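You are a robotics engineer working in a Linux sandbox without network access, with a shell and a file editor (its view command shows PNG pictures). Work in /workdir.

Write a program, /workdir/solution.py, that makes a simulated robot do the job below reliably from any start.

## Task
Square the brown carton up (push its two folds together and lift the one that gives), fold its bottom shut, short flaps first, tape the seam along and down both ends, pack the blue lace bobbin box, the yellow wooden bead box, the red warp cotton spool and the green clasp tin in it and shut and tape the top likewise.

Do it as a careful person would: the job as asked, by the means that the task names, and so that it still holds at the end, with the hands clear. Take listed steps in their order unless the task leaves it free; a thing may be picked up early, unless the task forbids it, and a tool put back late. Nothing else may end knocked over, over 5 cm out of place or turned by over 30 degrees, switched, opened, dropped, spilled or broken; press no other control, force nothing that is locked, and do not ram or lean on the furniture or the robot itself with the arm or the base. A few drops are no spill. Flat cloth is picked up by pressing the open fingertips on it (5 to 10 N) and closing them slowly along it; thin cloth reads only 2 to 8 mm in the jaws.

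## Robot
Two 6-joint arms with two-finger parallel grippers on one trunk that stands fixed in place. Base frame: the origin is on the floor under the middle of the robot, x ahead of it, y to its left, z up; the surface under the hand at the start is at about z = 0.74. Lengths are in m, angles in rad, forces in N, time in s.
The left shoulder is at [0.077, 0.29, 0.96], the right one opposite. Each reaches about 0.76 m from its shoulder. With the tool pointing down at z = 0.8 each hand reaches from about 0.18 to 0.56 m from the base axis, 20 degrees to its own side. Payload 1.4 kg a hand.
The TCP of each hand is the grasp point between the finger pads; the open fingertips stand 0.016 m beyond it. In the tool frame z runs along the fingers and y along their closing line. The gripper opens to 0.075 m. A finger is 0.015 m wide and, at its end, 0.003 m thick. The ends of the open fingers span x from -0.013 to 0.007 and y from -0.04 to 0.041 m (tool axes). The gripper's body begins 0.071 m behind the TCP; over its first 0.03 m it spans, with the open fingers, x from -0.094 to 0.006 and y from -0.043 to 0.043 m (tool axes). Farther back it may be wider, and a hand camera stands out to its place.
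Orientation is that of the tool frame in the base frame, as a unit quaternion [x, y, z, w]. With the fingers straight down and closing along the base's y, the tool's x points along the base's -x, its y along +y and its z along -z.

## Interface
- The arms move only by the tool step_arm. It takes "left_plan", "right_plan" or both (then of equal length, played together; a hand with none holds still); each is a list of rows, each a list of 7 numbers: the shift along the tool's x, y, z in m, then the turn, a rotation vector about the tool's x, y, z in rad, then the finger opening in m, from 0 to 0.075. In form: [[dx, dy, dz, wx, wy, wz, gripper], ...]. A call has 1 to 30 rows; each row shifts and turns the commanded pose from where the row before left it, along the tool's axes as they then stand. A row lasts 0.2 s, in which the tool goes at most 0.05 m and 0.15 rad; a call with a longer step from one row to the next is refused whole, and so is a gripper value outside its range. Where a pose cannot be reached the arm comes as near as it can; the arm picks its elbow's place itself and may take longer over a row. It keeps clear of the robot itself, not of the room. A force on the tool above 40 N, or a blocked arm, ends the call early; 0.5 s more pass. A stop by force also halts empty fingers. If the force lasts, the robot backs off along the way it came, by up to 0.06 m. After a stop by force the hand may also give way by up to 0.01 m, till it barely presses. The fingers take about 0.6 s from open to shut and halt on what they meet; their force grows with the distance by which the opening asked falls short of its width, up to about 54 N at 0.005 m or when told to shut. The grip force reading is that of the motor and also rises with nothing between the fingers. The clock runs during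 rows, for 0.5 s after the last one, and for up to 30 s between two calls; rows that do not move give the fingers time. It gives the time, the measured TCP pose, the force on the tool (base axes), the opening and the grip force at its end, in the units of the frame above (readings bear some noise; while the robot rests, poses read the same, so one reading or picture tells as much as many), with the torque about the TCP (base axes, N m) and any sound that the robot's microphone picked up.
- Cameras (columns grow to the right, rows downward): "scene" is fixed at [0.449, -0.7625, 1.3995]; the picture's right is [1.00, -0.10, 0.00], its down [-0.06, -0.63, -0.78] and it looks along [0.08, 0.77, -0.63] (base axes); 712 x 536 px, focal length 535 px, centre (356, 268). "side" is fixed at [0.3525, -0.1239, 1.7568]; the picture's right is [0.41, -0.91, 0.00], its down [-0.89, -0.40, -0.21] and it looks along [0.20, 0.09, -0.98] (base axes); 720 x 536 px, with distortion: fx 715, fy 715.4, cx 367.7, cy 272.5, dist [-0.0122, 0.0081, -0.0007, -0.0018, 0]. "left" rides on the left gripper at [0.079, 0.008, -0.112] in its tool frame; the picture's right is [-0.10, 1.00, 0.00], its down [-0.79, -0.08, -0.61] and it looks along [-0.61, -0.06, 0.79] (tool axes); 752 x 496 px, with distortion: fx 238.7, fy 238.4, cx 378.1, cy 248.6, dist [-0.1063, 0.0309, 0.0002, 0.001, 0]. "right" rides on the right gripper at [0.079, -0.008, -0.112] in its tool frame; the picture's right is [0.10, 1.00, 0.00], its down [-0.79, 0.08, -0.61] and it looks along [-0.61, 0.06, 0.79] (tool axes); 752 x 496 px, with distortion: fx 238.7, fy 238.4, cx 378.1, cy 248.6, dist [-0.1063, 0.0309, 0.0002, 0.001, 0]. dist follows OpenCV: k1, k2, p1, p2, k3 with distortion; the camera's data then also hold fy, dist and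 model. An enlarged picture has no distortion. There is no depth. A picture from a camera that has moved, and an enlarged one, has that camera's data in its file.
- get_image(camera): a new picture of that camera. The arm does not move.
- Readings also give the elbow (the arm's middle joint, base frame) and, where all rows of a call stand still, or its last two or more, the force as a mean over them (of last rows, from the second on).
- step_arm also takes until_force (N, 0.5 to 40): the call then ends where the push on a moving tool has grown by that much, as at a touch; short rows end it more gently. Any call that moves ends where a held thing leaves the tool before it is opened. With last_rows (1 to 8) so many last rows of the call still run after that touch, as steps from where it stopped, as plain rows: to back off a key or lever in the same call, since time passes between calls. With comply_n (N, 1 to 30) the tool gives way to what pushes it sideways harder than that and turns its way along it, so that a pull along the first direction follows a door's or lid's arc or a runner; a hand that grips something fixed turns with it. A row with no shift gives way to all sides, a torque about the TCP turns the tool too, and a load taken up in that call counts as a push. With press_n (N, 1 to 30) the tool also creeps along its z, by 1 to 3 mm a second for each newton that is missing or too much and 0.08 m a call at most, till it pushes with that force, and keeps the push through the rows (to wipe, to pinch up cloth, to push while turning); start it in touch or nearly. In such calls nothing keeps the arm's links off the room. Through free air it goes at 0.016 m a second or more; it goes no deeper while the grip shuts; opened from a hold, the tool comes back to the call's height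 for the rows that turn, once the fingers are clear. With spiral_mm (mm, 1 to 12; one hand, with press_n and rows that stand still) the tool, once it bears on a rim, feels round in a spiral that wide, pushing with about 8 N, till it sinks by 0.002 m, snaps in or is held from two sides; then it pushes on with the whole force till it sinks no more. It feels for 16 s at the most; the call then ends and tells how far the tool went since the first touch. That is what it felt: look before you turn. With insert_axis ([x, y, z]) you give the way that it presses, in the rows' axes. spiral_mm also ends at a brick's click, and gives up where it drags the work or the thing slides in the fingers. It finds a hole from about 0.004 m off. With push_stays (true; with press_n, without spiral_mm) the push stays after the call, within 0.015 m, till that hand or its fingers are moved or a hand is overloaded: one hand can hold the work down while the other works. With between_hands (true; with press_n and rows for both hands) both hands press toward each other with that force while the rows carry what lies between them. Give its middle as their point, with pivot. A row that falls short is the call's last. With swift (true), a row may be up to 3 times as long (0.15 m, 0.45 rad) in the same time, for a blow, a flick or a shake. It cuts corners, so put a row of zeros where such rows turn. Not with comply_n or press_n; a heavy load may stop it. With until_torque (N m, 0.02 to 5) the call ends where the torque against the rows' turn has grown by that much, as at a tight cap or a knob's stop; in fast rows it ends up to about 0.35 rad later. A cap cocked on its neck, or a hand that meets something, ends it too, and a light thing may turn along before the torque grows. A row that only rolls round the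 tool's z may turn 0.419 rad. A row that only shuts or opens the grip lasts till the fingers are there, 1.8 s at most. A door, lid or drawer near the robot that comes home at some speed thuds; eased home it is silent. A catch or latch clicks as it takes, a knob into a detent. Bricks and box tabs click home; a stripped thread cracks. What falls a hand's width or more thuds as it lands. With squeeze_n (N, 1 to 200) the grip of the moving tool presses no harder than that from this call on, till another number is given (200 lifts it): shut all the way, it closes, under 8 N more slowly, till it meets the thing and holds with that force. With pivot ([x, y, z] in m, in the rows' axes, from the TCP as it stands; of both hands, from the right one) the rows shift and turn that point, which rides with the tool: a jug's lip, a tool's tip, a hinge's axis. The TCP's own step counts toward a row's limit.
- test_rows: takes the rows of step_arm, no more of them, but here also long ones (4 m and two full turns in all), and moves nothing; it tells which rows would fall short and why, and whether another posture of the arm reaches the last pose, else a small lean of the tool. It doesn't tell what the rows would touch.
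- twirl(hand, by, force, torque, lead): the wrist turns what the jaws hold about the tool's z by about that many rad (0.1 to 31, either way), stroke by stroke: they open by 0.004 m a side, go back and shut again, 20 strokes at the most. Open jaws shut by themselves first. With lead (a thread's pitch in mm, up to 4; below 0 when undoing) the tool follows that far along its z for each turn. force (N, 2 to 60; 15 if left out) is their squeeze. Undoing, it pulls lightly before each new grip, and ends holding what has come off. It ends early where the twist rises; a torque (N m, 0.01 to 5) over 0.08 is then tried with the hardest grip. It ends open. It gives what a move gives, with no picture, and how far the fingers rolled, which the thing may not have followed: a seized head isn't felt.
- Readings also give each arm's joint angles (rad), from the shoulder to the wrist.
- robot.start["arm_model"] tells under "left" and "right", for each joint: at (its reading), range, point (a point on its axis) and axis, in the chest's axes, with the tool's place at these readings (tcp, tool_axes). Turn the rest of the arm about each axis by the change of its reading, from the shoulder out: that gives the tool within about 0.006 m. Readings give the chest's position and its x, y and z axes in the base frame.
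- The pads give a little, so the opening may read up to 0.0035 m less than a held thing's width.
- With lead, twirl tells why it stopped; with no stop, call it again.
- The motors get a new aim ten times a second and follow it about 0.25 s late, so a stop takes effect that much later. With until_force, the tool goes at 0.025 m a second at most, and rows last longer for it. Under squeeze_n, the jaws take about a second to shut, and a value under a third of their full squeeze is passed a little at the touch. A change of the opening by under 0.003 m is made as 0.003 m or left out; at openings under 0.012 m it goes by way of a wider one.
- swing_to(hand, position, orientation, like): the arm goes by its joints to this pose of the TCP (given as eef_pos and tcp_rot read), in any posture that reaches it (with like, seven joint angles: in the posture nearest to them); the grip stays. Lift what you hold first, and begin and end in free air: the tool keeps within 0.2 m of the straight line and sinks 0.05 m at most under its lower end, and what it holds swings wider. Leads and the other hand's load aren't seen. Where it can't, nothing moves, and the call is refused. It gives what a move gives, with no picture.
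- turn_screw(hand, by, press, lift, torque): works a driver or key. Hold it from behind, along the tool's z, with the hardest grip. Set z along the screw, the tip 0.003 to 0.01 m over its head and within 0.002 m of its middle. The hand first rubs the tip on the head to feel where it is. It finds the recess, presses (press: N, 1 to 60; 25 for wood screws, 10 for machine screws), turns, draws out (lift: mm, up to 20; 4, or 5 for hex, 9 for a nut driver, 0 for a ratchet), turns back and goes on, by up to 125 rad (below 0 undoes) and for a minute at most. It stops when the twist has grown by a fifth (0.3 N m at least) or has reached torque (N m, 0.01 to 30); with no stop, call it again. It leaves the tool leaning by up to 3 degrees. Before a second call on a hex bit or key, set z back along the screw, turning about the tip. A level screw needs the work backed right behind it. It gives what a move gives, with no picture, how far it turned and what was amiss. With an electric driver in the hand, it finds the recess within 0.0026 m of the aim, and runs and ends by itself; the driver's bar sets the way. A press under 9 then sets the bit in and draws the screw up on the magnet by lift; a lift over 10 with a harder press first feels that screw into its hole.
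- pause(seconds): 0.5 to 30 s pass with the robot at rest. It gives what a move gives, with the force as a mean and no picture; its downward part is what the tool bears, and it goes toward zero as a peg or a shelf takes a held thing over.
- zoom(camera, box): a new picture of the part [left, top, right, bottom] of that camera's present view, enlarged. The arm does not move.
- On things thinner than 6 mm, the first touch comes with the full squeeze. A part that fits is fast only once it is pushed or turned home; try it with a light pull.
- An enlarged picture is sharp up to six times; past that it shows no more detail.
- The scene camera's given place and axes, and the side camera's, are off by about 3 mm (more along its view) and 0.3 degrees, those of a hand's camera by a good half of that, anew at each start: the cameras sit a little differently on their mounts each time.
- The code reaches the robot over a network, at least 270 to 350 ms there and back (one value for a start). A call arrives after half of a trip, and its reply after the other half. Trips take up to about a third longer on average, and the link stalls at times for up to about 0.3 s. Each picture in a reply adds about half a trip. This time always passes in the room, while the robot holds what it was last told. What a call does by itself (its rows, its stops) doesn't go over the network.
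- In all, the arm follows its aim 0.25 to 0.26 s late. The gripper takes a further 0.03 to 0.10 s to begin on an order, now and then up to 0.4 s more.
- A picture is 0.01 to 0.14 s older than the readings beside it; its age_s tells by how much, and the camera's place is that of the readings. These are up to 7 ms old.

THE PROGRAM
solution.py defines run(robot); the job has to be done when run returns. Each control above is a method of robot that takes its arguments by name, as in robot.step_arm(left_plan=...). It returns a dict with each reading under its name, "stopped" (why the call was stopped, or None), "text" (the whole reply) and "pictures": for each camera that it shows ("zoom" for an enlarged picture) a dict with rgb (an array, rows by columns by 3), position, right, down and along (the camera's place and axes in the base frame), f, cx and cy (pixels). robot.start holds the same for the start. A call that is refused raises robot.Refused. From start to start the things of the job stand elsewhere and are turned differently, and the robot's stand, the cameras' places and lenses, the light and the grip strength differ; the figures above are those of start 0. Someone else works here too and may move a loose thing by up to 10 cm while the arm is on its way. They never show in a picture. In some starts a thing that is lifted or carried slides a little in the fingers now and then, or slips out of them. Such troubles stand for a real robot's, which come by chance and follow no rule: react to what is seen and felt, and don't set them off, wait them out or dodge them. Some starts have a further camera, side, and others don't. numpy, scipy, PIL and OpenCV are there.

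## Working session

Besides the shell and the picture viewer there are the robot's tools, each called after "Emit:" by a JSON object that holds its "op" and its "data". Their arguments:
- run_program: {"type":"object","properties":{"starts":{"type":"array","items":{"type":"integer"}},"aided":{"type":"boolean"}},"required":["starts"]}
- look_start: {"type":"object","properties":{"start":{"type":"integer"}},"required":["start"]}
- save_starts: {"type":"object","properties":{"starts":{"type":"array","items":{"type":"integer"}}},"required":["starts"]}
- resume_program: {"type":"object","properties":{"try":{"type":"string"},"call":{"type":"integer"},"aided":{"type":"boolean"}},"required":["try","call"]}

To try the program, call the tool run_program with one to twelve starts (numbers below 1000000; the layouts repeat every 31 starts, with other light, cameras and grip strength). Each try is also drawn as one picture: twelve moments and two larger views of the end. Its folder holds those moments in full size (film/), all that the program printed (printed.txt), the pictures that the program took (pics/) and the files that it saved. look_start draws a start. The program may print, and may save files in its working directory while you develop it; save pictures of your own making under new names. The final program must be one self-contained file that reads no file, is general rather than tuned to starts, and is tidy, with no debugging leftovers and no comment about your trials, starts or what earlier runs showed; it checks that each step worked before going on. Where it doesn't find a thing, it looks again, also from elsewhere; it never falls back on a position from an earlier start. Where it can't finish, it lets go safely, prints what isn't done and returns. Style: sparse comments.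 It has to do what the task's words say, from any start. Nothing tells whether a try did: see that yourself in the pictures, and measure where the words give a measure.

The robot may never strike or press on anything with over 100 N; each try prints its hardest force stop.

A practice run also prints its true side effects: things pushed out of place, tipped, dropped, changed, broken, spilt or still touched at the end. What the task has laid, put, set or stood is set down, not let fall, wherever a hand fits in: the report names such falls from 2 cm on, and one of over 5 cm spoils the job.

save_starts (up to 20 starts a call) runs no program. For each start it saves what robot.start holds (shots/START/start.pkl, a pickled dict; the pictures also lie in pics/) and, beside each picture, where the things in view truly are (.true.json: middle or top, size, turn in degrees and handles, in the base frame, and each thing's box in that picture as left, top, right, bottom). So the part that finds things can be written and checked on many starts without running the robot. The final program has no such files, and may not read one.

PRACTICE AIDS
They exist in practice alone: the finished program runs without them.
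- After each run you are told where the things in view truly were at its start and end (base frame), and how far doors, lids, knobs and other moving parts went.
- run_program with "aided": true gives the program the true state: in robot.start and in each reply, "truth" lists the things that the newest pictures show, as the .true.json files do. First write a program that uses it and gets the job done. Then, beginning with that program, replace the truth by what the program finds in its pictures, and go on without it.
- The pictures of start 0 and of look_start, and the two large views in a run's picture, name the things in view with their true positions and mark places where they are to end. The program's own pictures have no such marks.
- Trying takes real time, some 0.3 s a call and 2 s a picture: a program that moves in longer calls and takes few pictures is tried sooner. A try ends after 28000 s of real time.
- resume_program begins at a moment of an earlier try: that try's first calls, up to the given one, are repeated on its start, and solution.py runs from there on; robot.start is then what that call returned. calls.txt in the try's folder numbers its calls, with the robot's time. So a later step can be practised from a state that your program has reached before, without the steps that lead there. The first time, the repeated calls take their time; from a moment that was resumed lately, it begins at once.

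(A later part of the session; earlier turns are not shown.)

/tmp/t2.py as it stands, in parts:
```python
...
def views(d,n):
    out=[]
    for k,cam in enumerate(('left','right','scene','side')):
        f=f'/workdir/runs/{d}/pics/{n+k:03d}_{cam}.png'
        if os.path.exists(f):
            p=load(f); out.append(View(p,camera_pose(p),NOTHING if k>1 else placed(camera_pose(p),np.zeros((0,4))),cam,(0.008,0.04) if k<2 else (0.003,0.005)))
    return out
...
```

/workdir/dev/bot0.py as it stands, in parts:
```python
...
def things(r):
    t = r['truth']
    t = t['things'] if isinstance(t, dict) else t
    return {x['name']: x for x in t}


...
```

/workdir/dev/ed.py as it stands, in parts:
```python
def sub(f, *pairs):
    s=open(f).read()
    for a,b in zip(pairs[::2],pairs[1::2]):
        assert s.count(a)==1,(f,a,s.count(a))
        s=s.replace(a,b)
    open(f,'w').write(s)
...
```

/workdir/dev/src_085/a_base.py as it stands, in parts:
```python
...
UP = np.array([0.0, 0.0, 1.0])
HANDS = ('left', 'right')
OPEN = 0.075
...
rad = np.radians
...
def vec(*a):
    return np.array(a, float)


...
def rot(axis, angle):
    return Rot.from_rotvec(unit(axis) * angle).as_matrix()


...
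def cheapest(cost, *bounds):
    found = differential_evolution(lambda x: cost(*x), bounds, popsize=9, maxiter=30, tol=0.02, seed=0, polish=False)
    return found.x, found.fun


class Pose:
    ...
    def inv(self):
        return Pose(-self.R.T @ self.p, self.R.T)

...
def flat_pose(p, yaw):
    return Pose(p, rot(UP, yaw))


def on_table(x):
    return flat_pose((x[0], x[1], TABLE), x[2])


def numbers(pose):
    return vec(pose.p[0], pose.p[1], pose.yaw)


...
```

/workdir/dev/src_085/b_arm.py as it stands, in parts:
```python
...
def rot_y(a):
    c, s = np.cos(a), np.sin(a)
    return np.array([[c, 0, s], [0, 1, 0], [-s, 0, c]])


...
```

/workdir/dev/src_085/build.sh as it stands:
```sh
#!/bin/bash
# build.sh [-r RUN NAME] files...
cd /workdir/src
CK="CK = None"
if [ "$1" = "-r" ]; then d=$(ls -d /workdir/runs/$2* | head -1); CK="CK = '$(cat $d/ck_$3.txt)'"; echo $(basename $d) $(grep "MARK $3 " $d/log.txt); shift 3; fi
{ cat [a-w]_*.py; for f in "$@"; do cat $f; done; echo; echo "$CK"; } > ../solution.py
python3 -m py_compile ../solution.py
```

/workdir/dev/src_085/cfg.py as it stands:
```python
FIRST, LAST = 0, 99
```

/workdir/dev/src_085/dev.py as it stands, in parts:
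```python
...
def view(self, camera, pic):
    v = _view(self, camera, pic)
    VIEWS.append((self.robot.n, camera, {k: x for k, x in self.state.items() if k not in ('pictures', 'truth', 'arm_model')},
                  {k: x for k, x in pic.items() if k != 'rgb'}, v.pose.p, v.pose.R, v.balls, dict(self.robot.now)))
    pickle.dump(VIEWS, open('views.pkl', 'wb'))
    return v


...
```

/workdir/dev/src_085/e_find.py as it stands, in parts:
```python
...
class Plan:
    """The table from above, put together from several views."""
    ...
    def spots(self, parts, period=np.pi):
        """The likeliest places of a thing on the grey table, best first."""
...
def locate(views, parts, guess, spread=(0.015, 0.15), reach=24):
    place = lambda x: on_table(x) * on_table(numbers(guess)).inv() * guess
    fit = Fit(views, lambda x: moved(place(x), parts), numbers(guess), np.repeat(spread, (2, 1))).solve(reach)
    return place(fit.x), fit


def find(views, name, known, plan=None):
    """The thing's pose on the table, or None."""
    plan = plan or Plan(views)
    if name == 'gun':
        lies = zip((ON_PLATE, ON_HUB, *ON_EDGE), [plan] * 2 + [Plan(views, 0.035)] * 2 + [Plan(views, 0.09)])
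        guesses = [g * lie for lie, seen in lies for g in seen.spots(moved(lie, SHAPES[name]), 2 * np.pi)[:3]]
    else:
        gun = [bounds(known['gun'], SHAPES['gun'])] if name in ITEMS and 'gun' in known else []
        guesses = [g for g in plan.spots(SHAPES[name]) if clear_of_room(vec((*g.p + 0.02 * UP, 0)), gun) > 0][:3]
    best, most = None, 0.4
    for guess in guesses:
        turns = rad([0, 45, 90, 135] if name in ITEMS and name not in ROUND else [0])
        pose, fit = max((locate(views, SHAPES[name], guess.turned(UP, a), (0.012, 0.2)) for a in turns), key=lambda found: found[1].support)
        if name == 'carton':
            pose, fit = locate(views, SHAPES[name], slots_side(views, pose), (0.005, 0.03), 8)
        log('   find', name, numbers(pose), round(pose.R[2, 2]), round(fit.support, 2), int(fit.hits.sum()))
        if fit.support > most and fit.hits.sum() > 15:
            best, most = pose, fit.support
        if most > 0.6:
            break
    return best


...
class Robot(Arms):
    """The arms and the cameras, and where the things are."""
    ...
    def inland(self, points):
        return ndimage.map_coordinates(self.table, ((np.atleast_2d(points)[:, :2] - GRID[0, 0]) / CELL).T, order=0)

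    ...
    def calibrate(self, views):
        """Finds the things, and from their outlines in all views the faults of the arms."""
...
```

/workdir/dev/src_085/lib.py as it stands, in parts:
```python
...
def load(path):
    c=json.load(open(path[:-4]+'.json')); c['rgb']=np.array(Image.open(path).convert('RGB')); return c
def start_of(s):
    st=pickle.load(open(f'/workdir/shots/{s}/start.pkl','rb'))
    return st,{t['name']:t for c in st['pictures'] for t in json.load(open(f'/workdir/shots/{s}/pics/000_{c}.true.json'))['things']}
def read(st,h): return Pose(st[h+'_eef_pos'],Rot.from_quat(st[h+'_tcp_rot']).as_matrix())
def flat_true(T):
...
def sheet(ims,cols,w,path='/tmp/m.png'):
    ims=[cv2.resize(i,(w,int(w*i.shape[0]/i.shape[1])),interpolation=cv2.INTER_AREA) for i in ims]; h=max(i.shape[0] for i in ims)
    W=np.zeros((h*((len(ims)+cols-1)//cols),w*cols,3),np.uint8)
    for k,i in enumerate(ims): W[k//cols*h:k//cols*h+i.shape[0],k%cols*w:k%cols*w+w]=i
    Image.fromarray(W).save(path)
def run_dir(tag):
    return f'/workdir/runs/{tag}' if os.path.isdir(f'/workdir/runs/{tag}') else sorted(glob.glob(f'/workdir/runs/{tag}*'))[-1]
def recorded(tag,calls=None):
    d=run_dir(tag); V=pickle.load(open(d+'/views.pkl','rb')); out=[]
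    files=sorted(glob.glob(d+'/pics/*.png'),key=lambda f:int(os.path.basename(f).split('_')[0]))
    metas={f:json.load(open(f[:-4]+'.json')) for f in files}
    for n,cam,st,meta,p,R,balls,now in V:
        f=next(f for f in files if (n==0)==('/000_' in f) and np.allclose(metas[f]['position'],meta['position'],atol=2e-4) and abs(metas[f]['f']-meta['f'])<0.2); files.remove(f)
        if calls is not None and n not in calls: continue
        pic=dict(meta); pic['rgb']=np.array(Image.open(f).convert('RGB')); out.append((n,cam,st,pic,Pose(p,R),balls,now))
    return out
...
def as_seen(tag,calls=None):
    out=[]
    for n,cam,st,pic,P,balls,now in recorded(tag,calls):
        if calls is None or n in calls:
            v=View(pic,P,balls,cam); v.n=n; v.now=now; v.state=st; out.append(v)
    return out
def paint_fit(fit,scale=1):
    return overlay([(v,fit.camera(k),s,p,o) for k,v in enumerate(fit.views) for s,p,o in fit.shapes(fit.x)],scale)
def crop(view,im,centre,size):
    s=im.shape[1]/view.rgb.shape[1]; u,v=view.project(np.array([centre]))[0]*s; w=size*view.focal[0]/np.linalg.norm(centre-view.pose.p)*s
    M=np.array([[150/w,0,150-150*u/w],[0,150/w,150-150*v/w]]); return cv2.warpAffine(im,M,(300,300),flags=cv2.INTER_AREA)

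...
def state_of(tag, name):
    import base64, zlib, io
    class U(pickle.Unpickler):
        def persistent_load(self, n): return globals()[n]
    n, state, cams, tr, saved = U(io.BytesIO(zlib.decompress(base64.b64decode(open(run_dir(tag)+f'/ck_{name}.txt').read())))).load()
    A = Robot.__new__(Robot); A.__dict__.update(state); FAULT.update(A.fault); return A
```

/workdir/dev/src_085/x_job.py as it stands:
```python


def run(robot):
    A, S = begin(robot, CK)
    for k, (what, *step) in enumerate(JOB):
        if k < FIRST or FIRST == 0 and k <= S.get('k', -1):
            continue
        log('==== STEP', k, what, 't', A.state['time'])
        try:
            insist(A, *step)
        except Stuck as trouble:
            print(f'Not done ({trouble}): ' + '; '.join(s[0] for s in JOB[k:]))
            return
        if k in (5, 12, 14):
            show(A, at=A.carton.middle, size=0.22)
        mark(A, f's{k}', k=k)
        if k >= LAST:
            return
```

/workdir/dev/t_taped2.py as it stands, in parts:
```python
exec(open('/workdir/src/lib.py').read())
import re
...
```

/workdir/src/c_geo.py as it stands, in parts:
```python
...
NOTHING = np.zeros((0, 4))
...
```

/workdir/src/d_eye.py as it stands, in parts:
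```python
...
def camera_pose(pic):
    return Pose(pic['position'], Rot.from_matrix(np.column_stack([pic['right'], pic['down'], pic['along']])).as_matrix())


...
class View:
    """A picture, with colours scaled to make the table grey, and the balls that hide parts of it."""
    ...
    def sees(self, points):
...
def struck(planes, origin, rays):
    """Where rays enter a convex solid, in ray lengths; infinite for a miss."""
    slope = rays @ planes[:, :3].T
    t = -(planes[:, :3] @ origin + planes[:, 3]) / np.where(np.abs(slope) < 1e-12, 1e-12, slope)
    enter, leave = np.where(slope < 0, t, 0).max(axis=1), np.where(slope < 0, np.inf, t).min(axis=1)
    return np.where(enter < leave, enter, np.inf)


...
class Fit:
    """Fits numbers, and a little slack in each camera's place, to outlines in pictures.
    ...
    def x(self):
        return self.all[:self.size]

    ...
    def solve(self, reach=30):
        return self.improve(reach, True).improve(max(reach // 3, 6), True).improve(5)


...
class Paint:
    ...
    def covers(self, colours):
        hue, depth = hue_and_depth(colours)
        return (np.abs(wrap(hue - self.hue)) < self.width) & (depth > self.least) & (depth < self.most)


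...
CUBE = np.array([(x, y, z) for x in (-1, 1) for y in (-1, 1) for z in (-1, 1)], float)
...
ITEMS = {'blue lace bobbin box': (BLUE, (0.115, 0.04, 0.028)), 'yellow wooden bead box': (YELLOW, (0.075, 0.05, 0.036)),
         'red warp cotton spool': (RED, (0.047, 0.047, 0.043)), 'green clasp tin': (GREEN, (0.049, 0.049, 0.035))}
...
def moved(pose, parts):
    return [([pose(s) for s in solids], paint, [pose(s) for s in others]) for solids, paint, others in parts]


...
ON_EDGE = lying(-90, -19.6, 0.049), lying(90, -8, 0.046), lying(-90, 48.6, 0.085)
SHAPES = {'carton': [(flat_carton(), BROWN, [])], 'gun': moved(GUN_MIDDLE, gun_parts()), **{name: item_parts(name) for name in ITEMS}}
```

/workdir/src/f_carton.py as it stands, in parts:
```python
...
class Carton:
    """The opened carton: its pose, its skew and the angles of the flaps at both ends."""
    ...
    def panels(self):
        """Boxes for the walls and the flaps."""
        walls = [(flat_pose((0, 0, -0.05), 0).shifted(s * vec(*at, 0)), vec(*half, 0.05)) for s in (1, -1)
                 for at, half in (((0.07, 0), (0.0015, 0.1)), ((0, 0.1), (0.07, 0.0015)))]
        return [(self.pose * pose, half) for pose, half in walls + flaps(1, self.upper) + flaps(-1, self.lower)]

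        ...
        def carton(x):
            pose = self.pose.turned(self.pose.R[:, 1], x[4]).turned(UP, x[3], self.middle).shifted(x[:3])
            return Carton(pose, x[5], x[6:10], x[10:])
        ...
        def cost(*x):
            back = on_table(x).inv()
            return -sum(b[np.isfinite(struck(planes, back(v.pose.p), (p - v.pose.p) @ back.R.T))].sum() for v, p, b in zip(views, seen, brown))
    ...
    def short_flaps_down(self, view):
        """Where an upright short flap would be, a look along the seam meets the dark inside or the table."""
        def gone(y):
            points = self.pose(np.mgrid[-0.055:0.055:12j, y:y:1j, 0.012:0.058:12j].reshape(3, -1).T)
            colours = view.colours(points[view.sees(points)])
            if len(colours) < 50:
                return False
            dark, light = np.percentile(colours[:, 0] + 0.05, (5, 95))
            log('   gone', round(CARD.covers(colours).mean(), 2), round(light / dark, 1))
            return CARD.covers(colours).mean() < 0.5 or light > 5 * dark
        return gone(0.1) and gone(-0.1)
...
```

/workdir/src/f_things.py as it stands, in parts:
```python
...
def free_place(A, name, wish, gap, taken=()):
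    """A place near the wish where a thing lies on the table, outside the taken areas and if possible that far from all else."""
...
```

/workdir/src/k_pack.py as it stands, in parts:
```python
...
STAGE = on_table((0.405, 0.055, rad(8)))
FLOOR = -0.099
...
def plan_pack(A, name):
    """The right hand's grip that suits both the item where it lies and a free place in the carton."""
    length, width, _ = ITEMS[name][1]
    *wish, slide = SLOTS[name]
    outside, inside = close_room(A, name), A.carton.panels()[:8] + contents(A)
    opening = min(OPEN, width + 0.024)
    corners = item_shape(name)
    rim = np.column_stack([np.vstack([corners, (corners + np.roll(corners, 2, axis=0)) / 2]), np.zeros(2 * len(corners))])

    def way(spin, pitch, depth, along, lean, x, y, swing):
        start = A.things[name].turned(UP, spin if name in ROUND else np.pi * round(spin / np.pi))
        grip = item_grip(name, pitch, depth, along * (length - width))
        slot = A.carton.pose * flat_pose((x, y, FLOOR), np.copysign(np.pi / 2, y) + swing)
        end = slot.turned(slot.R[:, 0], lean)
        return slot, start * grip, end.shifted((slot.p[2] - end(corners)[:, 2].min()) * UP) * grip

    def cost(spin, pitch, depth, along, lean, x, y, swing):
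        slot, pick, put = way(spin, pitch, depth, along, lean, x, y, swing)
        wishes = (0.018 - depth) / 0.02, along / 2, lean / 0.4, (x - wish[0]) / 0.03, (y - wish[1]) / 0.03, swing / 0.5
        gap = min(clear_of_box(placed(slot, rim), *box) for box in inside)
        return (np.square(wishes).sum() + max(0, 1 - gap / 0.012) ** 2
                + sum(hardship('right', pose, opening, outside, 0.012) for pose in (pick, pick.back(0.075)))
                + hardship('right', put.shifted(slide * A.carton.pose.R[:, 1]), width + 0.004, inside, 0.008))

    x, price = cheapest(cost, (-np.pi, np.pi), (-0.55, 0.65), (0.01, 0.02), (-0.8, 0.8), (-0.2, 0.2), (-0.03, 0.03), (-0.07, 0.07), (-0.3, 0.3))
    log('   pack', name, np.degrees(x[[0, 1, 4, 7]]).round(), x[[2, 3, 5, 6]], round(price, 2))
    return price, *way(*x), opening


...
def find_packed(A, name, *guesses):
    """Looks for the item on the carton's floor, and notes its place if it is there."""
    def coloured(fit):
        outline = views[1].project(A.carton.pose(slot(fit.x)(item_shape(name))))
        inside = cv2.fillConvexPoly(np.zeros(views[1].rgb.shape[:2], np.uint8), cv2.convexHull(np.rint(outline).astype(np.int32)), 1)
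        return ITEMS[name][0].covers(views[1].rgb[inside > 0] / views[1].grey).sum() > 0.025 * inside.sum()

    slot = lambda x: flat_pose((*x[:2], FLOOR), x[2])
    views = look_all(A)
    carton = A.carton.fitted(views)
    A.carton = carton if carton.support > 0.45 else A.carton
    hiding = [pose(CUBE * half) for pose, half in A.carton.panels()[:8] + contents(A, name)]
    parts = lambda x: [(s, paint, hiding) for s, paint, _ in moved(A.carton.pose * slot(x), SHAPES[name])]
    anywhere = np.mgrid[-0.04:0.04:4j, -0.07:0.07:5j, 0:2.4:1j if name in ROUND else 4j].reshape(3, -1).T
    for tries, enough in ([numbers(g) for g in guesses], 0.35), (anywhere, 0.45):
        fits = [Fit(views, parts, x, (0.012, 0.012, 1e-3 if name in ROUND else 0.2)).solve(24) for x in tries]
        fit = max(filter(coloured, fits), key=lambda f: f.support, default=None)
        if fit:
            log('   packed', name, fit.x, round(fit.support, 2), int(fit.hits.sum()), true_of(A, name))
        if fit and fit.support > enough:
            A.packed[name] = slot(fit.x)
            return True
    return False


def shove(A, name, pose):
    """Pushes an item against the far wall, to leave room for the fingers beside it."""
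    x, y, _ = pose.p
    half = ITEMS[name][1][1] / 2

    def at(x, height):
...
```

```bash
cd /workdir/src; python3 - <<'E'
exec(open('/workdir/dev/ed.py').read())
sub('f_carton.py', """            colours = view.colours(points[view.sees(points)])
            if len(colours) < 50:
                return False
""", """            free = [struck(ConvexHull(pose(CUBE * (half + 0.004))).equations, view.pose.p, points - view.pose.p) > 1
                    for pose, half in self.panels()[4:6]]
            colours = view.colours(points[view.sees(points) & free[0] & free[1]])
            if len(colours) < 40:
                return False
""", "mean() < 0.5 or light > 5 * dark", "mean() < 0.6 or light > 4.5 * dark")
sub('k_pack.py', "    def cost(spin, pitch, depth, along, lean, x, y, swing):", "    def cost(spin, pitch, depth, along, lean, x, y, swing, care=4):",
 "max(0, 1 - gap / 0.012) ** 2\n", "max(0, 1 - gap / 0.012) ** 2 + care * max(0, 1 - gap / 0.005) ** 2\n",
 "    x, price = cheapest(cost, (-np.pi, np.pi), (-0.55, 0.65)", "    x, _ = cheapest(cost, (-np.pi, np.pi), (-0.55, 0.65)",
 "x[[2, 3, 5, 6]], round(price, 2))\n    return price, *way(*x), opening", "x[[2, 3, 5, 6]], round(cost(*x, care=0), 2))\n    return cost(*x, care=0), *way(*x), opening",
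 '''"""Looks for the item on the carton's floor, and notes its place if it is there."""''',
 '''"""Notes the item's place if it is in the carton: by its outline or, where it lies askew, by its colour."""''',
 """            return True
    return False
""", """            return True
    grid = np.mgrid[-0.06:0.06:41j, -0.09:0.09:61j, FLOOR:FLOOR:1j].reshape(3, -1).T
    points = A.carton.pose(grid + 0.03 * UP)
    patch = (ITEMS[name][0].covers(views[1].colours(points)) & views[1].sees(points)).reshape(41, 61)
    patch = ndimage.binary_opening(patch, np.ones((2, 2))).ravel()
    if patch.sum() > 50:
        A.packed[name] = flat_pose(grid[patch].mean(axis=0), np.pi / 2)
    return name in A.packed
""")
E
cat > /tmp/t4.py <<'E'
exec(open('/workdir/src/lib.py').read())
def log(*a): print(*a)
A=state_of('081_start109','s11'); n=list(ITEMS)
A.things[n[3]]=free_place(A,n[3],STAGE,0.02)
plan_pack(A,n[3])
A.packed={n[0]:flat_pose((0.0325,0.0105,FLOOR),np.pi/2),n[1]:flat_pose((-0.022,0.052,FLOOR),np.pi/2),n[2]:flat_pose((-0.02,-0.01,FLOOR),0)}
plan_pack(A,n[3])
src=open('/workdir/src/k_pack.py').read().replace('care=4','care=0'); exec(src); plan_pack(A,n[3])
V=[]
for k,cam in enumerate(('left','right','scene','side')):
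    p=load(f'/workdir/runs/086_start121/pics/{449+k}_{cam}.png'); V.append(View(p,camera_pose(p),NOTHING,cam,(0.006,0.03) if k<2 else (0.003,0.005)))
A.carton=Carton(flat_pose((0.453,-0.1805,0.841),rad(7)),0.04,rad([0,0,-40,-46]),rad([87,87,95,95]))
look_all=lambda A:V
print(find_packed(A,n[3],flat_pose((0,-0.062,FLOOR),0)), A.packed.get(n[3]) and A.packed[n[3]].p)
V=[]
for k,cam in enumerate(('left','right','scene','side')):
    p=load(f'/workdir/runs/086_start121/pics/{406+k}_{cam}.png'); V.append(View(p,camera_pose(p),NOTHING,cam,(0.006,0.03) if k<2 else (0.003,0.005)))
del A.packed[n[3]]
print(find_packed(A,n[3],flat_pose((0,-0.062,FLOOR),0)))
for s in (100,104,109):
    tag=f'081_start{s}'; L=open(run_dir(tag)+'/log.txt').read(); A=state_of(tag,'s4')
    k=int(re.findall(r'#(\d+) [^#]*gone',L)[0])
    v=[v for v in as_seen(tag,{k+1,k+2,k+3}) if v.name=='left'][0]
    c=Carton(A.carton.pose,A.carton.skew,(0,0,1.5,1.5)); print(c.short_flaps_down(v))
E
python3 /tmp/t4.py; cd ..; python3 - <<'E'
from PIL import Image
W=Image.new('RGB',(1280,800))
for k,s in enumerate((113,116)):
    im=Image.open(f'runs/086_start{s}/film.png').convert('RGB'); W.paste(im.crop((0,600,1280,1000)),(0,400*k))
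W.save('/tmp/m.png')
E
```

```text
   pack green clasp tin [-4. 30.  6.  4.] [ 0.0109 -0.2681  0.0024 -0.0641] 0.46
   pack green clasp tin [-8. 29.  3.  1.] [ 0.0135 -0.4719 -0.0069 -0.0683] 1.22
   pack green clasp tin [-22.  30.   3.   4.] [ 0.0104 -0.18   -0.0057 -0.0699] 1.22
   carton [ 0.4534 -0.1811  0.11  ] [  6.   0.   2.  -2.  -3. -39. -45.  87.  87.  95.  95.] 0.68
   packed green clasp tin [-0.0032 -0.0681  0.    ] 0.31 46 None
   packed green clasp tin [-0.0015 -0.0695  0.    ] 0.32 47 None
True [-0.0036 -0.0755 -0.099 ]
   carton [ 0.4537 -0.1816  0.1112] [  6.   0.   2.  -3.  -3. -38. -45.  87.  87.  95.  95.] 0.66
False
   gone 1.0 5.8
   gone 0.0 1.1
True
   gone 0.99 6.0
   gone 0.0 1.1
True
   gone 0.99 6.0
   gone 0.0 1.1
True
```

View /tmp/m.png

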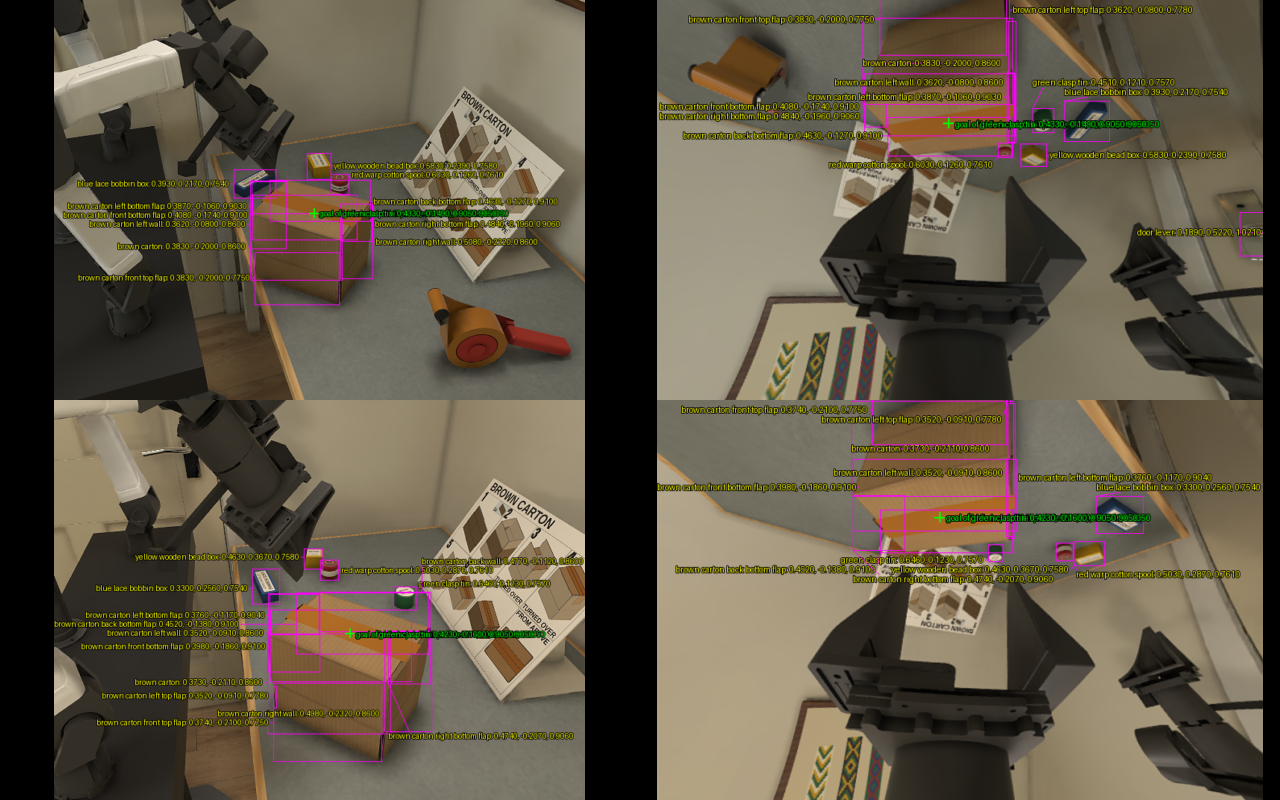

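```bash
cd /workdir; ls runs/086_start113/pics | grep png | sort -n | tail -75 | tr '\n' ' '; cat > /tmp/rp.py <<'E'
exec(open('/workdir/src/lib.py').read())
def replay(tag):
    d=run_dir(tag); st0,_=start_of(0)
    mount={h:read(st0,h).inv()*camera_pose(st0['pictures'][h]) for h in HANDS}
    files=sorted(glob.glob(d+'/pics/*.png'),key=lambda f:int(os.path.basename(f).split('_')[0]))
    F={}
    for f in files: F.setdefault(int(os.path.basename(f).split('_')[0]),[]).append(f)
    cam=lambda f:os.path.basename(f)[:-4].split('_')[1]
    state={}
    def feed(fs):
        pics={cam(f):load(f) for f in fs}
        for h in HANDS:
            if h in pics:
                P=camera_pose(pics[h])*mount[h].inv(); state.update({h+'_eef_pos':P.p,h+'_tcp_rot':Rot.from_matrix(P.R).as_quat(),h+'_opening':OPEN})
        return pics
    class B: pass
    b=B(); pics=feed(F[0]); state['pictures']=pics; b.start=state
    A=Robot(b); views=[A.view(c,p) for c,p in pics.items()]
    ns=sorted(F)[1:13]
    for a,c in zip(ns[::2],ns[1::2]):
        views+=[A.view(k,p) for k,p in feed(F[a]+F[c]).items()]
    A.calibrate(views)
    def at(*ns): return [A.view(k,p) for k,p in feed([f for n in ns for f in F.get(n,[])]).items()]
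    return A,at,F
E
cat > /tmp/t5.py <<'E'
exec(open('/tmp/rp.py').read())
A,at,F=replay('086_start113')
pickle.dump(0,open('/tmp/x','wb'))
def log(*a): print(*[x for x in a if not isinstance(x,list)], *[[(np.round(p,2).tolist(),float(s)) for p,s in x[:3]] for x in a if isinstance(x,list)])
lefts=[n for n in sorted(F) if 'left' in F[n][0]]
for n in lefts[-2:]:
    V=at(n,n+1,n+2,n+3); print('==',n,[v.name for v in V]); print(find(V,'gun',A.things))
    if n==lefts[-2]: sheet([v.rgb.astype(np.uint8) for v in V[1:3]],2,750)
E
time python3 /tmp/t5.py
```

```text
559_right.png 560_scene.png 561_side.png 569_left.png 570_right.png 571_scene.png 572_side.png 575_left.png 576_right.png 577_scene.png 578_side.png 581_left.png 582_right.png 583_scene.png 584_side.png 586_left.png 587_right.png 588_scene.png 589_side.png 599_left.png 600_right.png 601_scene.png 602_side.png 609_left.png 610_right.png 611_scene.png 612_side.png 615_left.png 616_right.png 617_scene.png 618_side.png 624_left.png 625_right.png 626_scene.png 627_side.png 635_left.png 636_right.png 637_scene.png 638_side.png 644_left.png 645_right.png 646_scene.png 647_side.png 652_left.png 653_right.png 654_scene.png 655_side.png 658_left.png 659_right.png 660_scene.png 661_side.png 664_left.png 665_right.png 666_scene.png 667_side.png 669_left.png 670_right.png 671_scene.png 672_side.png 680_left.png 681_right.png 682_scene.png 683_side.png 686_left.png 687_right.png 688_scene.png 689_side.png 692_left.png 693_right.png 694_scene.png 695_side.png 697_left.png 698_right.png 699_scene.png 700_side.png == 692 ['left', 'right', 'scene', 'side']
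   spots [([0.84, -0.52], 0.68), ([0.7, -0.43], 0.67), ([0.59, 0.01], 0.35)]
   spots [([0.7, -0.44], 0.65), ([0.83, -0.54], 0.61), ([0.57, 0.02], 0.32)]
   spots [([0.69, -0.43], 0.79), ([0.83, -0.54], 0.57), ([0.57, 0.01], 0.4)]
   spots [([0.69, -0.43], 0.77), ([0.84, -0.53], 0.58), ([0.57, 0.0], 0.42)]
   spots [([0.68, -0.5], 0.91), ([0.75, -0.56], 0.66), ([0.55, -0.53], 0.39)]
   find gun [ 0.8305 -0.5272 -0.5891] 1 0.25 48
   find gun [ 0.6828 -0.4642  2.4721] 1 0.31 86
   find gun [ 0.5731  0.0101 -1.9893] 1 0.12 29
   find gun [ 0.6912 -0.4278  2.5727] -1 0.21 50
   find gun [ 0.8171 -0.5567 -0.6595] -1 0.26 44
   find gun [ 0.576   0.0064 -1.6999] -1 0.14 27
   find gun [ 0.6877 -0.4296  2.6813] 0 0.21 53
   find gun [ 0.792  -0.5954 -0.9258] 0 0.29 44
   find gun [ 0.5529  0.0053 -1.7379] 0 0.15 30
   find gun [ 0.6662 -0.4685  2.6194] 0 0.26 64
   find gun [ 0.842  -0.5196 -0.771 ] 0 0.22 41
   find gun [ 0.6087 -0.0029 -1.7201] 0 0.12 32
   find gun [ 0.6582 -0.4486  2.8224] 0 0.32 93
   find gun [ 0.7124 -0.6022 -0.4853] 0 0.03 5
   find gun [ 0.5475 -0.5161 -2.9889] 0 0.05 12
None
== 697 ['left', 'right', 'scene', 'side']
   spots [([0.7, -0.42], 0.7), ([0.65, -0.6], 0.59), ([0.62, -0.67], 0.57)]
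   spots [([0.71, -0.43], 0.67), ([0.65, -0.61], 0.61), ([0.82, -0.57], 0.6)]
   spots [([0.69, -0.43], 0.83), ([0.8, -0.56], 0.7), ([0.69, -0.59], 0.43)]
   spots [([0.69, -0.43], 0.81), ([0.8, -0.56], 0.69), ([0.68, -0.59], 0.43)]
   spots [([0.67, -0.5], 0.91), ([0.75, -0.56], 0.69), ([0.55, -0.53], 0.48)]
   find gun [ 0.6699 -0.4476  2.4611] 1 0.2 56
   find gun [ 0.6533 -0.6193 -1.7431] 1 0.08 11
   find gun [ 0.6177 -0.6701  0.0951] 1 0.06 2
   find gun [ 0.6917 -0.4277  2.574 ] -1 0.22 50
   find gun [ 0.652  -0.6053 -1.2291] -1 0.13 21
   find gun [ 0.8176 -0.5612 -0.7004] -1 0.27 41
   find gun [ 0.689  -0.4267  2.6613] 0 0.21 50
   find gun [ 0.7814 -0.5971 -1.0156] 0 0.29 42
   find gun [ 0.6673 -0.5686 -2.4881] 0 0.12 17
   find gun [ 0.6664 -0.4678  2.6166] 0 0.26 64
   find gun [ 0.8394 -0.5253 -0.8214] 0 0.24 42
   find gun [ 0.6971 -0.6077 -2.6147] 0 0.12 19
   find gun [ 0.6666 -0.462   2.4864] 0 0.17 43
   find gun [ 0.7206 -0.5811 -0.5393] 0 0.02 3
   find gun [ 0.5522 -0.5107 -3.0519] 0 0.09 15
None
real	0m25.789s
user	0m38.134s
sys	0m2.025s
```

```bash
cd /workdir; cat > /tmp/t6.py <<'E'
exec(open('/tmp/rp.py').read())
A,at,F=replay('086_start113')
V=at(692,693,694,695)
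pickle.dump([(v.__dict__) for v in V],open('/tmp/v113.pkl','wb'))
print('inland',A.inland(np.array([(0.69,-0.43,0),(0.84,-0.52,0),(0.57,0.01,0),(0.55,-0.53,0),(0.68,-0.5,0),(0.75,-0.56,0)])))
P=Plan(V,0.035)
top=(sum(w[...,None]*c for c,w in zip(P.colours,P.weights))/(sum(P.weights)[...,None]+1e-9)*110).clip(0,255).astype(np.uint8)
top=cv2.resize(top[80:215,0:135],None,fx=4,fy=4)
fit=locate(V,SHAPES['gun'],on_table((0.69,-0.43,2.66))*ON_EDGE[0],(0.012,0.2))[1]
ims=paint_fit(fit)
sheet(ims+[top],3,500)
E
python3 /tmp/t6.py
```

```text
inland [0.1521 0.2155 0.2202 0.2214 0.2193 0.195 ]
```

View /tmp/m.png

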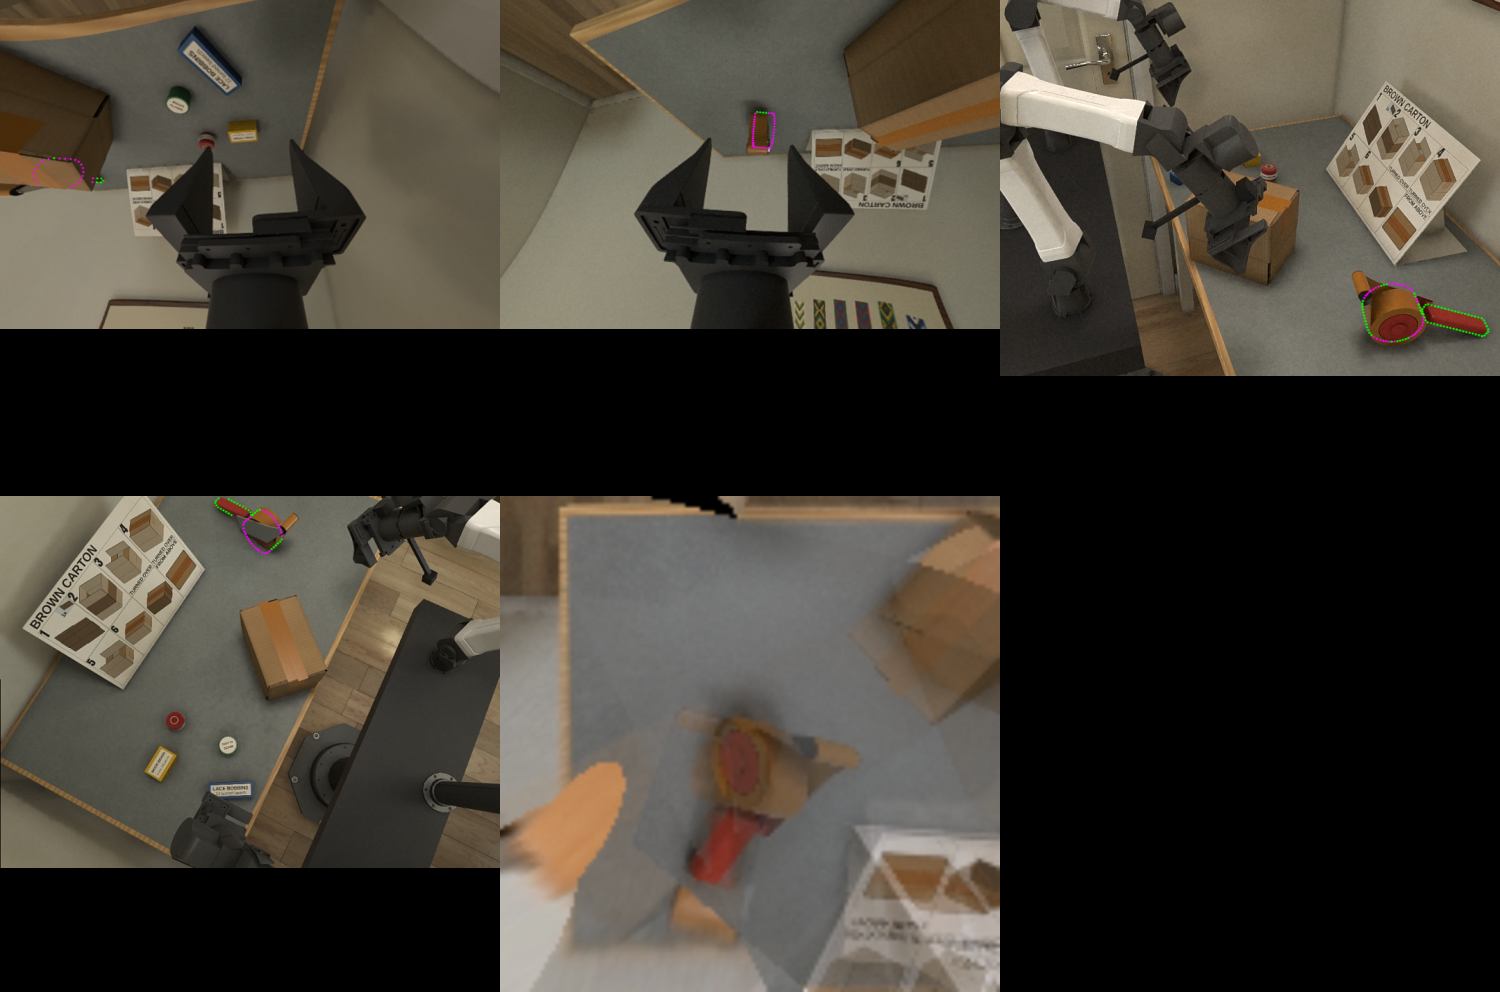

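```bash
cd /workdir; cat > /tmp/t7.py <<'E'
exec(open('/workdir/src/lib.py').read())
V=[]
for d in pickle.load(open('/tmp/v113.pkl','rb')) if 0 else []: pass
exec(open('/tmp/rp.py').read())
A,at,F=replay('086_start113')
V=at(692,693,694,695)
out=[]
for k,lie in enumerate(ON_EDGE[:1]):
    place=lambda x:on_table(x)*Pose(x[5]*UP,rot_y(x[3])@rot((1,0,0),x[4]))*lie
    for W in V,V[1:]:
        fit=Fit(W,lambda x:moved(place(x),SHAPES['gun']),(0.69,-0.43,2.66,0,0,0),(0.012,0.012,0.2,0.1,0.3,0.008)).solve(24)
        print(k,fit.x,fit.support,fit.hits.round().tolist(),fit.counts.tolist())
    ims=paint_fit(fit,3)
    out+=[crop(v,im,vec(0.68,-0.43,0.79),0.19) for v,im in zip(W,ims)]
fit=locate(V[1:],SHAPES['gun'],on_table((0.69,-0.43,2.66))*ON_EDGE[0],(0.012,0.2))[1]
print(fit.x,fit.support,fit.hits.round().tolist(),fit.counts.tolist())
sheet(out,3,450)
E
python3 /tmp/t7.py; grep -h "find gun" runs/080_*/log.txt | awk '$(NF-2)==0 && $(NF-1)>0.3' | head -20
```

```text
0 [ 0.6722 -0.455   2.782  -0.045  -0.3144  0.0032] 0.4469102114501177 [[3.0, 5.0], [10.0, 0.0], [14.0, 41.0], [14.0, 21.0]] [[22, 8], [33, 0], [60, 47], [42, 21]]
0 [ 0.6723 -0.4546  2.7792 -0.0417 -0.3245  0.0038] 0.4689220674459584 [[10.0, 0.0], [14.0, 41.0], [14.0, 21.0]] [[33, 0], [60, 48], [42, 21]]
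[ 0.678  -0.4416  2.8233] 0.3871984816780685 [[6.0, 0.0], [18.0, 40.0], [9.0, 16.0]] [[40, 3], [64, 50], [42, 20]]
   find gun [ 0.6305 -0.5236  2.1574] 0 0.68 70
   find gun [ 0.6371 -0.682  -1.0723] 0 0.35 38
   find gun [ 0.6971 -0.6598 -1.2058] 0 0.33 43
   find gun [ 0.654  -0.5648  1.9594] 0 0.38 54
   find gun [ 0.6576 -0.6772 -0.9017] 0 0.41 39
   find gun [ 0.6048 -0.6236 -0.0955] 0 0.39 21
   find gun [ 0.5975 -0.4138  1.3657] 0 0.81 159
   find gun [ 0.598  -0.3916  2.4558] 0 0.73 112
   find gun [ 0.4678 -0.6296 -1.8158] 0 0.33 17
   find gun [ 0.5731 -0.3065  2.493 ] 0 0.76 165
   find gun [ 0.5904 -0.3813  2.4238] 0 0.73 136
   find gun [ 0.5917 -0.3911  2.248 ] 0 0.73 125
   find gun [ 0.6092 -0.3803  2.2521] 0 0.74 135
```

View /tmp/m.png

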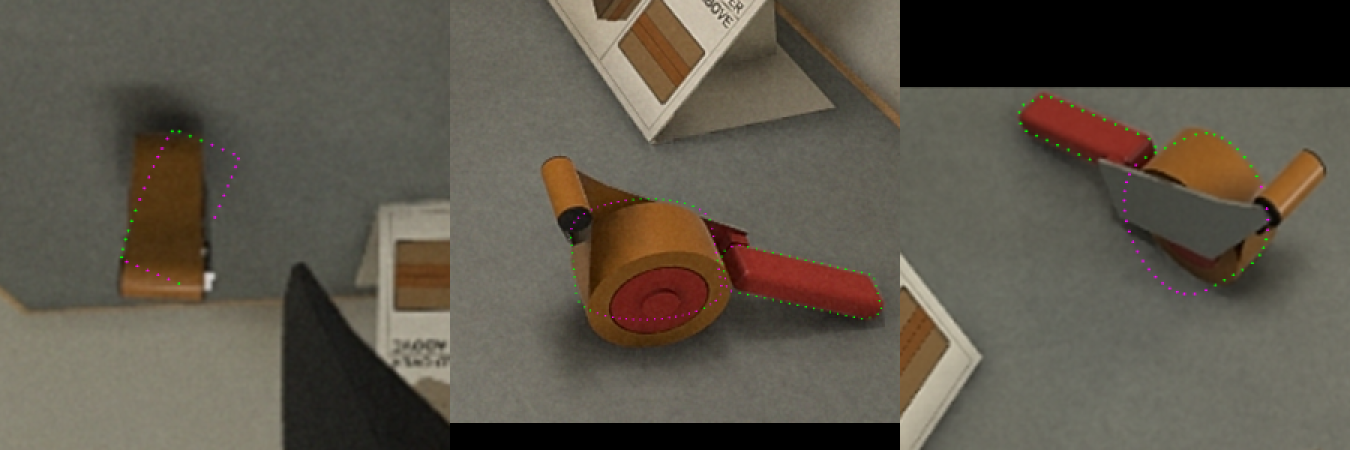

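```bash
cd /workdir; cat > /tmp/t8.py <<'E'
exec(open('/tmp/rp.py').read())
import time
A,at,F=replay('086_start113')
for n in 692,697,669,664:
    V=at(n,n+1,n+2,n+3)
    P=Plan(V,0.035)
    for k,lie in enumerate(ON_EDGE[:2]):
        g=P.spots(moved(lie,SHAPES['gun']),2*np.pi)[0]*lie
        row=[]
        for sp,reach in ((0.012,0.2),24),((0.025,0.25),36):
            pose=g
            for _ in range(2):
                pose,fit=locate(V,SHAPES['gun'],pose,sp,reach); row.append((np.round(numbers(pose),2).tolist(),round(float(fit.support),2)))
        print(n,k,row)
E
python3 /tmp/t8.py
```

```text
692 0 [([0.69, -0.43, 2.68], 0.21), ([0.67, -0.45, 2.9], 0.65), ([0.67, -0.45, 2.9], 0.64), ([0.67, -0.45, 2.9], 0.65)]
692 1 [([0.67, -0.47, 2.62], 0.26), ([0.67, -0.47, 2.63], 0.26), ([0.68, -0.47, 2.58], 0.25), ([0.65, -0.51, 2.82], 0.44)]
697 0 [([0.69, -0.43, 2.66], 0.21), ([0.67, -0.45, 2.9], 0.61), ([0.67, -0.45, 2.9], 0.6), ([0.67, -0.45, 2.9], 0.61)]
697 1 [([0.67, -0.47, 2.62], 0.26), ([0.67, -0.47, 2.64], 0.26), ([0.68, -0.47, 2.59], 0.25), ([0.65, -0.51, 2.82], 0.4)]
669 0 [([0.69, -0.42, 2.64], 0.21), ([0.67, -0.45, 2.9], 0.59), ([0.67, -0.45, 2.9], 0.59), ([0.67, -0.45, 2.9], 0.61)]
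669 1 [([0.67, -0.47, 2.61], 0.26), ([0.67, -0.47, 2.63], 0.27), ([0.67, -0.47, 2.62], 0.25), ([0.66, -0.5, 2.88], 0.39)]
664 0 [([0.69, -0.43, 2.7], 0.22), ([0.67, -0.45, 2.9], 0.64), ([0.67, -0.45, 2.9], 0.64), ([0.67, -0.45, 2.9], 0.64)]
664 1 [([0.67, -0.47, 2.61], 0.26), ([0.67, -0.47, 2.63], 0.27), ([0.68, -0.47, 2.58], 0.25), ([0.66, -0.51, 2.87], 0.44)]
```

```bash
cd /workdir/src; python3 - <<'E'
exec(open('/workdir/dev/ed.py').read())
sub('e_find.py', """(0.005, 0.03), 8)
""", """(0.005, 0.03), 8)
        elif name == 'gun' and fit.support < 0.6:
            again = locate(views, SHAPES[name], pose, (0.012, 0.2))
            pose, fit = again if again[1].support > max(fit.support, 0.5) else (pose, fit)
""")
E
python3 /tmp/t5.py | grep -v spots | cut -c1-80 | grep -v " 0\.[0-3]" ; ./build.sh dev.py x_job.py cfg.py; (timeout 170 python3 fake.py 3 | grep "!!\|STEP 15\|Error\|Traceback\|pack " | tail -12); python3 final.py; python3 -m py_compile ../solution.py; cp ../solution.py ../dev/final_087.py; diff ../dev/final_086.py ../solution.py
```

```text
== 692 ['left', 'right', 'scene', 'side']
   find gun [ 0.6737 -0.4488  2.9031] 0 0.65 157
<__main__.Pose object at 0x7fa5f8bed4f0>
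== 697 ['left', 'right', 'scene', 'side']
   find gun [ 0.6739 -0.4481  2.9006] 0 0.61 146
<__main__.Pose object at 0x7fa5f8bec350>
unused def run
unused in spots {'score'}
unused name score 791
unused name score 797
unbound set() | lines 2112 | widest 153
837a838,840
>         elif name == 'gun' and fit.support < 0.6:
>             again = locate(views, SHAPES[name], pose, (0.012, 0.2))
>             pose, fit = again if again[1].support > max(fit.support, 0.5) else (pose, fit)
1041,1042c1044,1047
<             colours = view.colours(points[view.sees(points)])
<             if len(colours) < 50:
---
>             free = [struck(ConvexHull(pose(CUBE * (half + 0.004))).equations, view.pose.p, points - view.pose.p) > 1
>                     for pose, half in self.panels()[4:6]]
>             colours = view.colours(points[view.sees(points) & free[0] & free[1]])
>             if len(colours) < 40:
1045c1050
<             return CARD.covers(colours).mean() < 0.5 or light > 5 * dark
---
>             return CARD.covers(colours).mean() < 0.6 or light > 4.5 * dark
1065c1070
<     out = heading(bearing(target - shoulder(hand)) + aside)
---
>     ahead, out = [heading(bearing(target - shoulder(hand)) + a) for a in (0, aside)]
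1068c1073
<     return eased(hand, Pose(p + max(0, 0.235 - (p - shoulder(hand)) @ out) * out, R))
---
>     return eased(hand, Pose(p + max(0, 0.235 - (p - shoulder(hand)) @ ahead) * ahead, R))
1862c1867
<     def cost(spin, pitch, depth, along, lean, x, y, swing):
---
>     def cost(spin, pitch, depth, along, lean, x, y, swing, care=4):
1866c1871
<         return (np.square(wishes).sum() + max(0, 1 - gap / 0.012) ** 2
---
>         return (np.square(wishes).sum() + max(0, 1 - gap / 0.012) ** 2 + care * max(0, 1 - gap / 0.005) ** 2
1870,1871c1875,1876
<     x, price = cheapest(cost, (-np.pi, np.pi), (-0.55, 0.65), (0.01, 0.02), (-0.8, 0.8), (-0.2, 0.2), (-0.03, 0.03), (-0.07, 0.07), (-0.3, 0.3))
<     return price, *way(*x), opening
---
>     x, _ = cheapest(cost, (-np.pi, np.pi), (-0.55, 0.65), (0.01, 0.02), (-0.8, 0.8), (-0.2, 0.2), (-0.03, 0.03), (-0.07, 0.07), (-0.3, 0.3))
>     return cost(*x, care=0), *way(*x), opening
1879c1884
<     """Looks for the item on the carton's floor, and notes its place if it is there."""
---
>     """Notes the item's place if it is in the carton: by its outline or, where it lies askew, by its colour."""
1898c1903,1909
<     return False
---
>     grid = np.mgrid[-0.06:0.06:41j, -0.09:0.09:61j, FLOOR:FLOOR:1j].reshape(3, -1).T
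>     points = A.carton.pose(grid + 0.03 * UP)
>     patch = (ITEMS[name][0].covers(views[1].colours(points)) & views[1].sees(points)).reshape(41, 61)
>     patch = ndimage.binary_opening(patch, np.ones((2, 2))).ravel()
>     if patch.sum() > 50:
>         A.packed[name] = flat_pose(grid[patch].mean(axis=0), np.pi / 2)
>     return name in A.packed
Traceback (most recent call last):
  File "/workdir/src/fake.py", line 65, in <module>
    ns['run'](R())
    ~~~~~~~~~^^^^^
  File "<string>", line 2330, in run
  File "<string>", line 2108, in insist
  File "<string>", line 1961, in pack
  File "<string>", line 1317, in shift_item
  File "<string>", line 1283, in draw
  File "<string>", line 1156, in seek
  File "<string>", line 823, in find
  File "<string>", line 775, in __init__
AttributeError: 'NoneType' object has no attribute 'colours'
```

```bash
cd /workdir; ls -la solution.py dev/final_087.py; cmp solution.py dev/final_087.py && echo same; wc solution.py; python3 -c "import ast;ast.parse(open('solution.py').read());print('ok')"; python3 -m pyflakes solution.py 2>&1 | head
```

```text
-rw-r--r-- 1 agent agent 99608 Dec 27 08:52 dev/final_087.py
-rw-r--r-- 1 agent agent 99608 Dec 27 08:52 solution.py
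same
 2112 12615 99608 solution.py
ok
python3.13: No module named pyflakes
```

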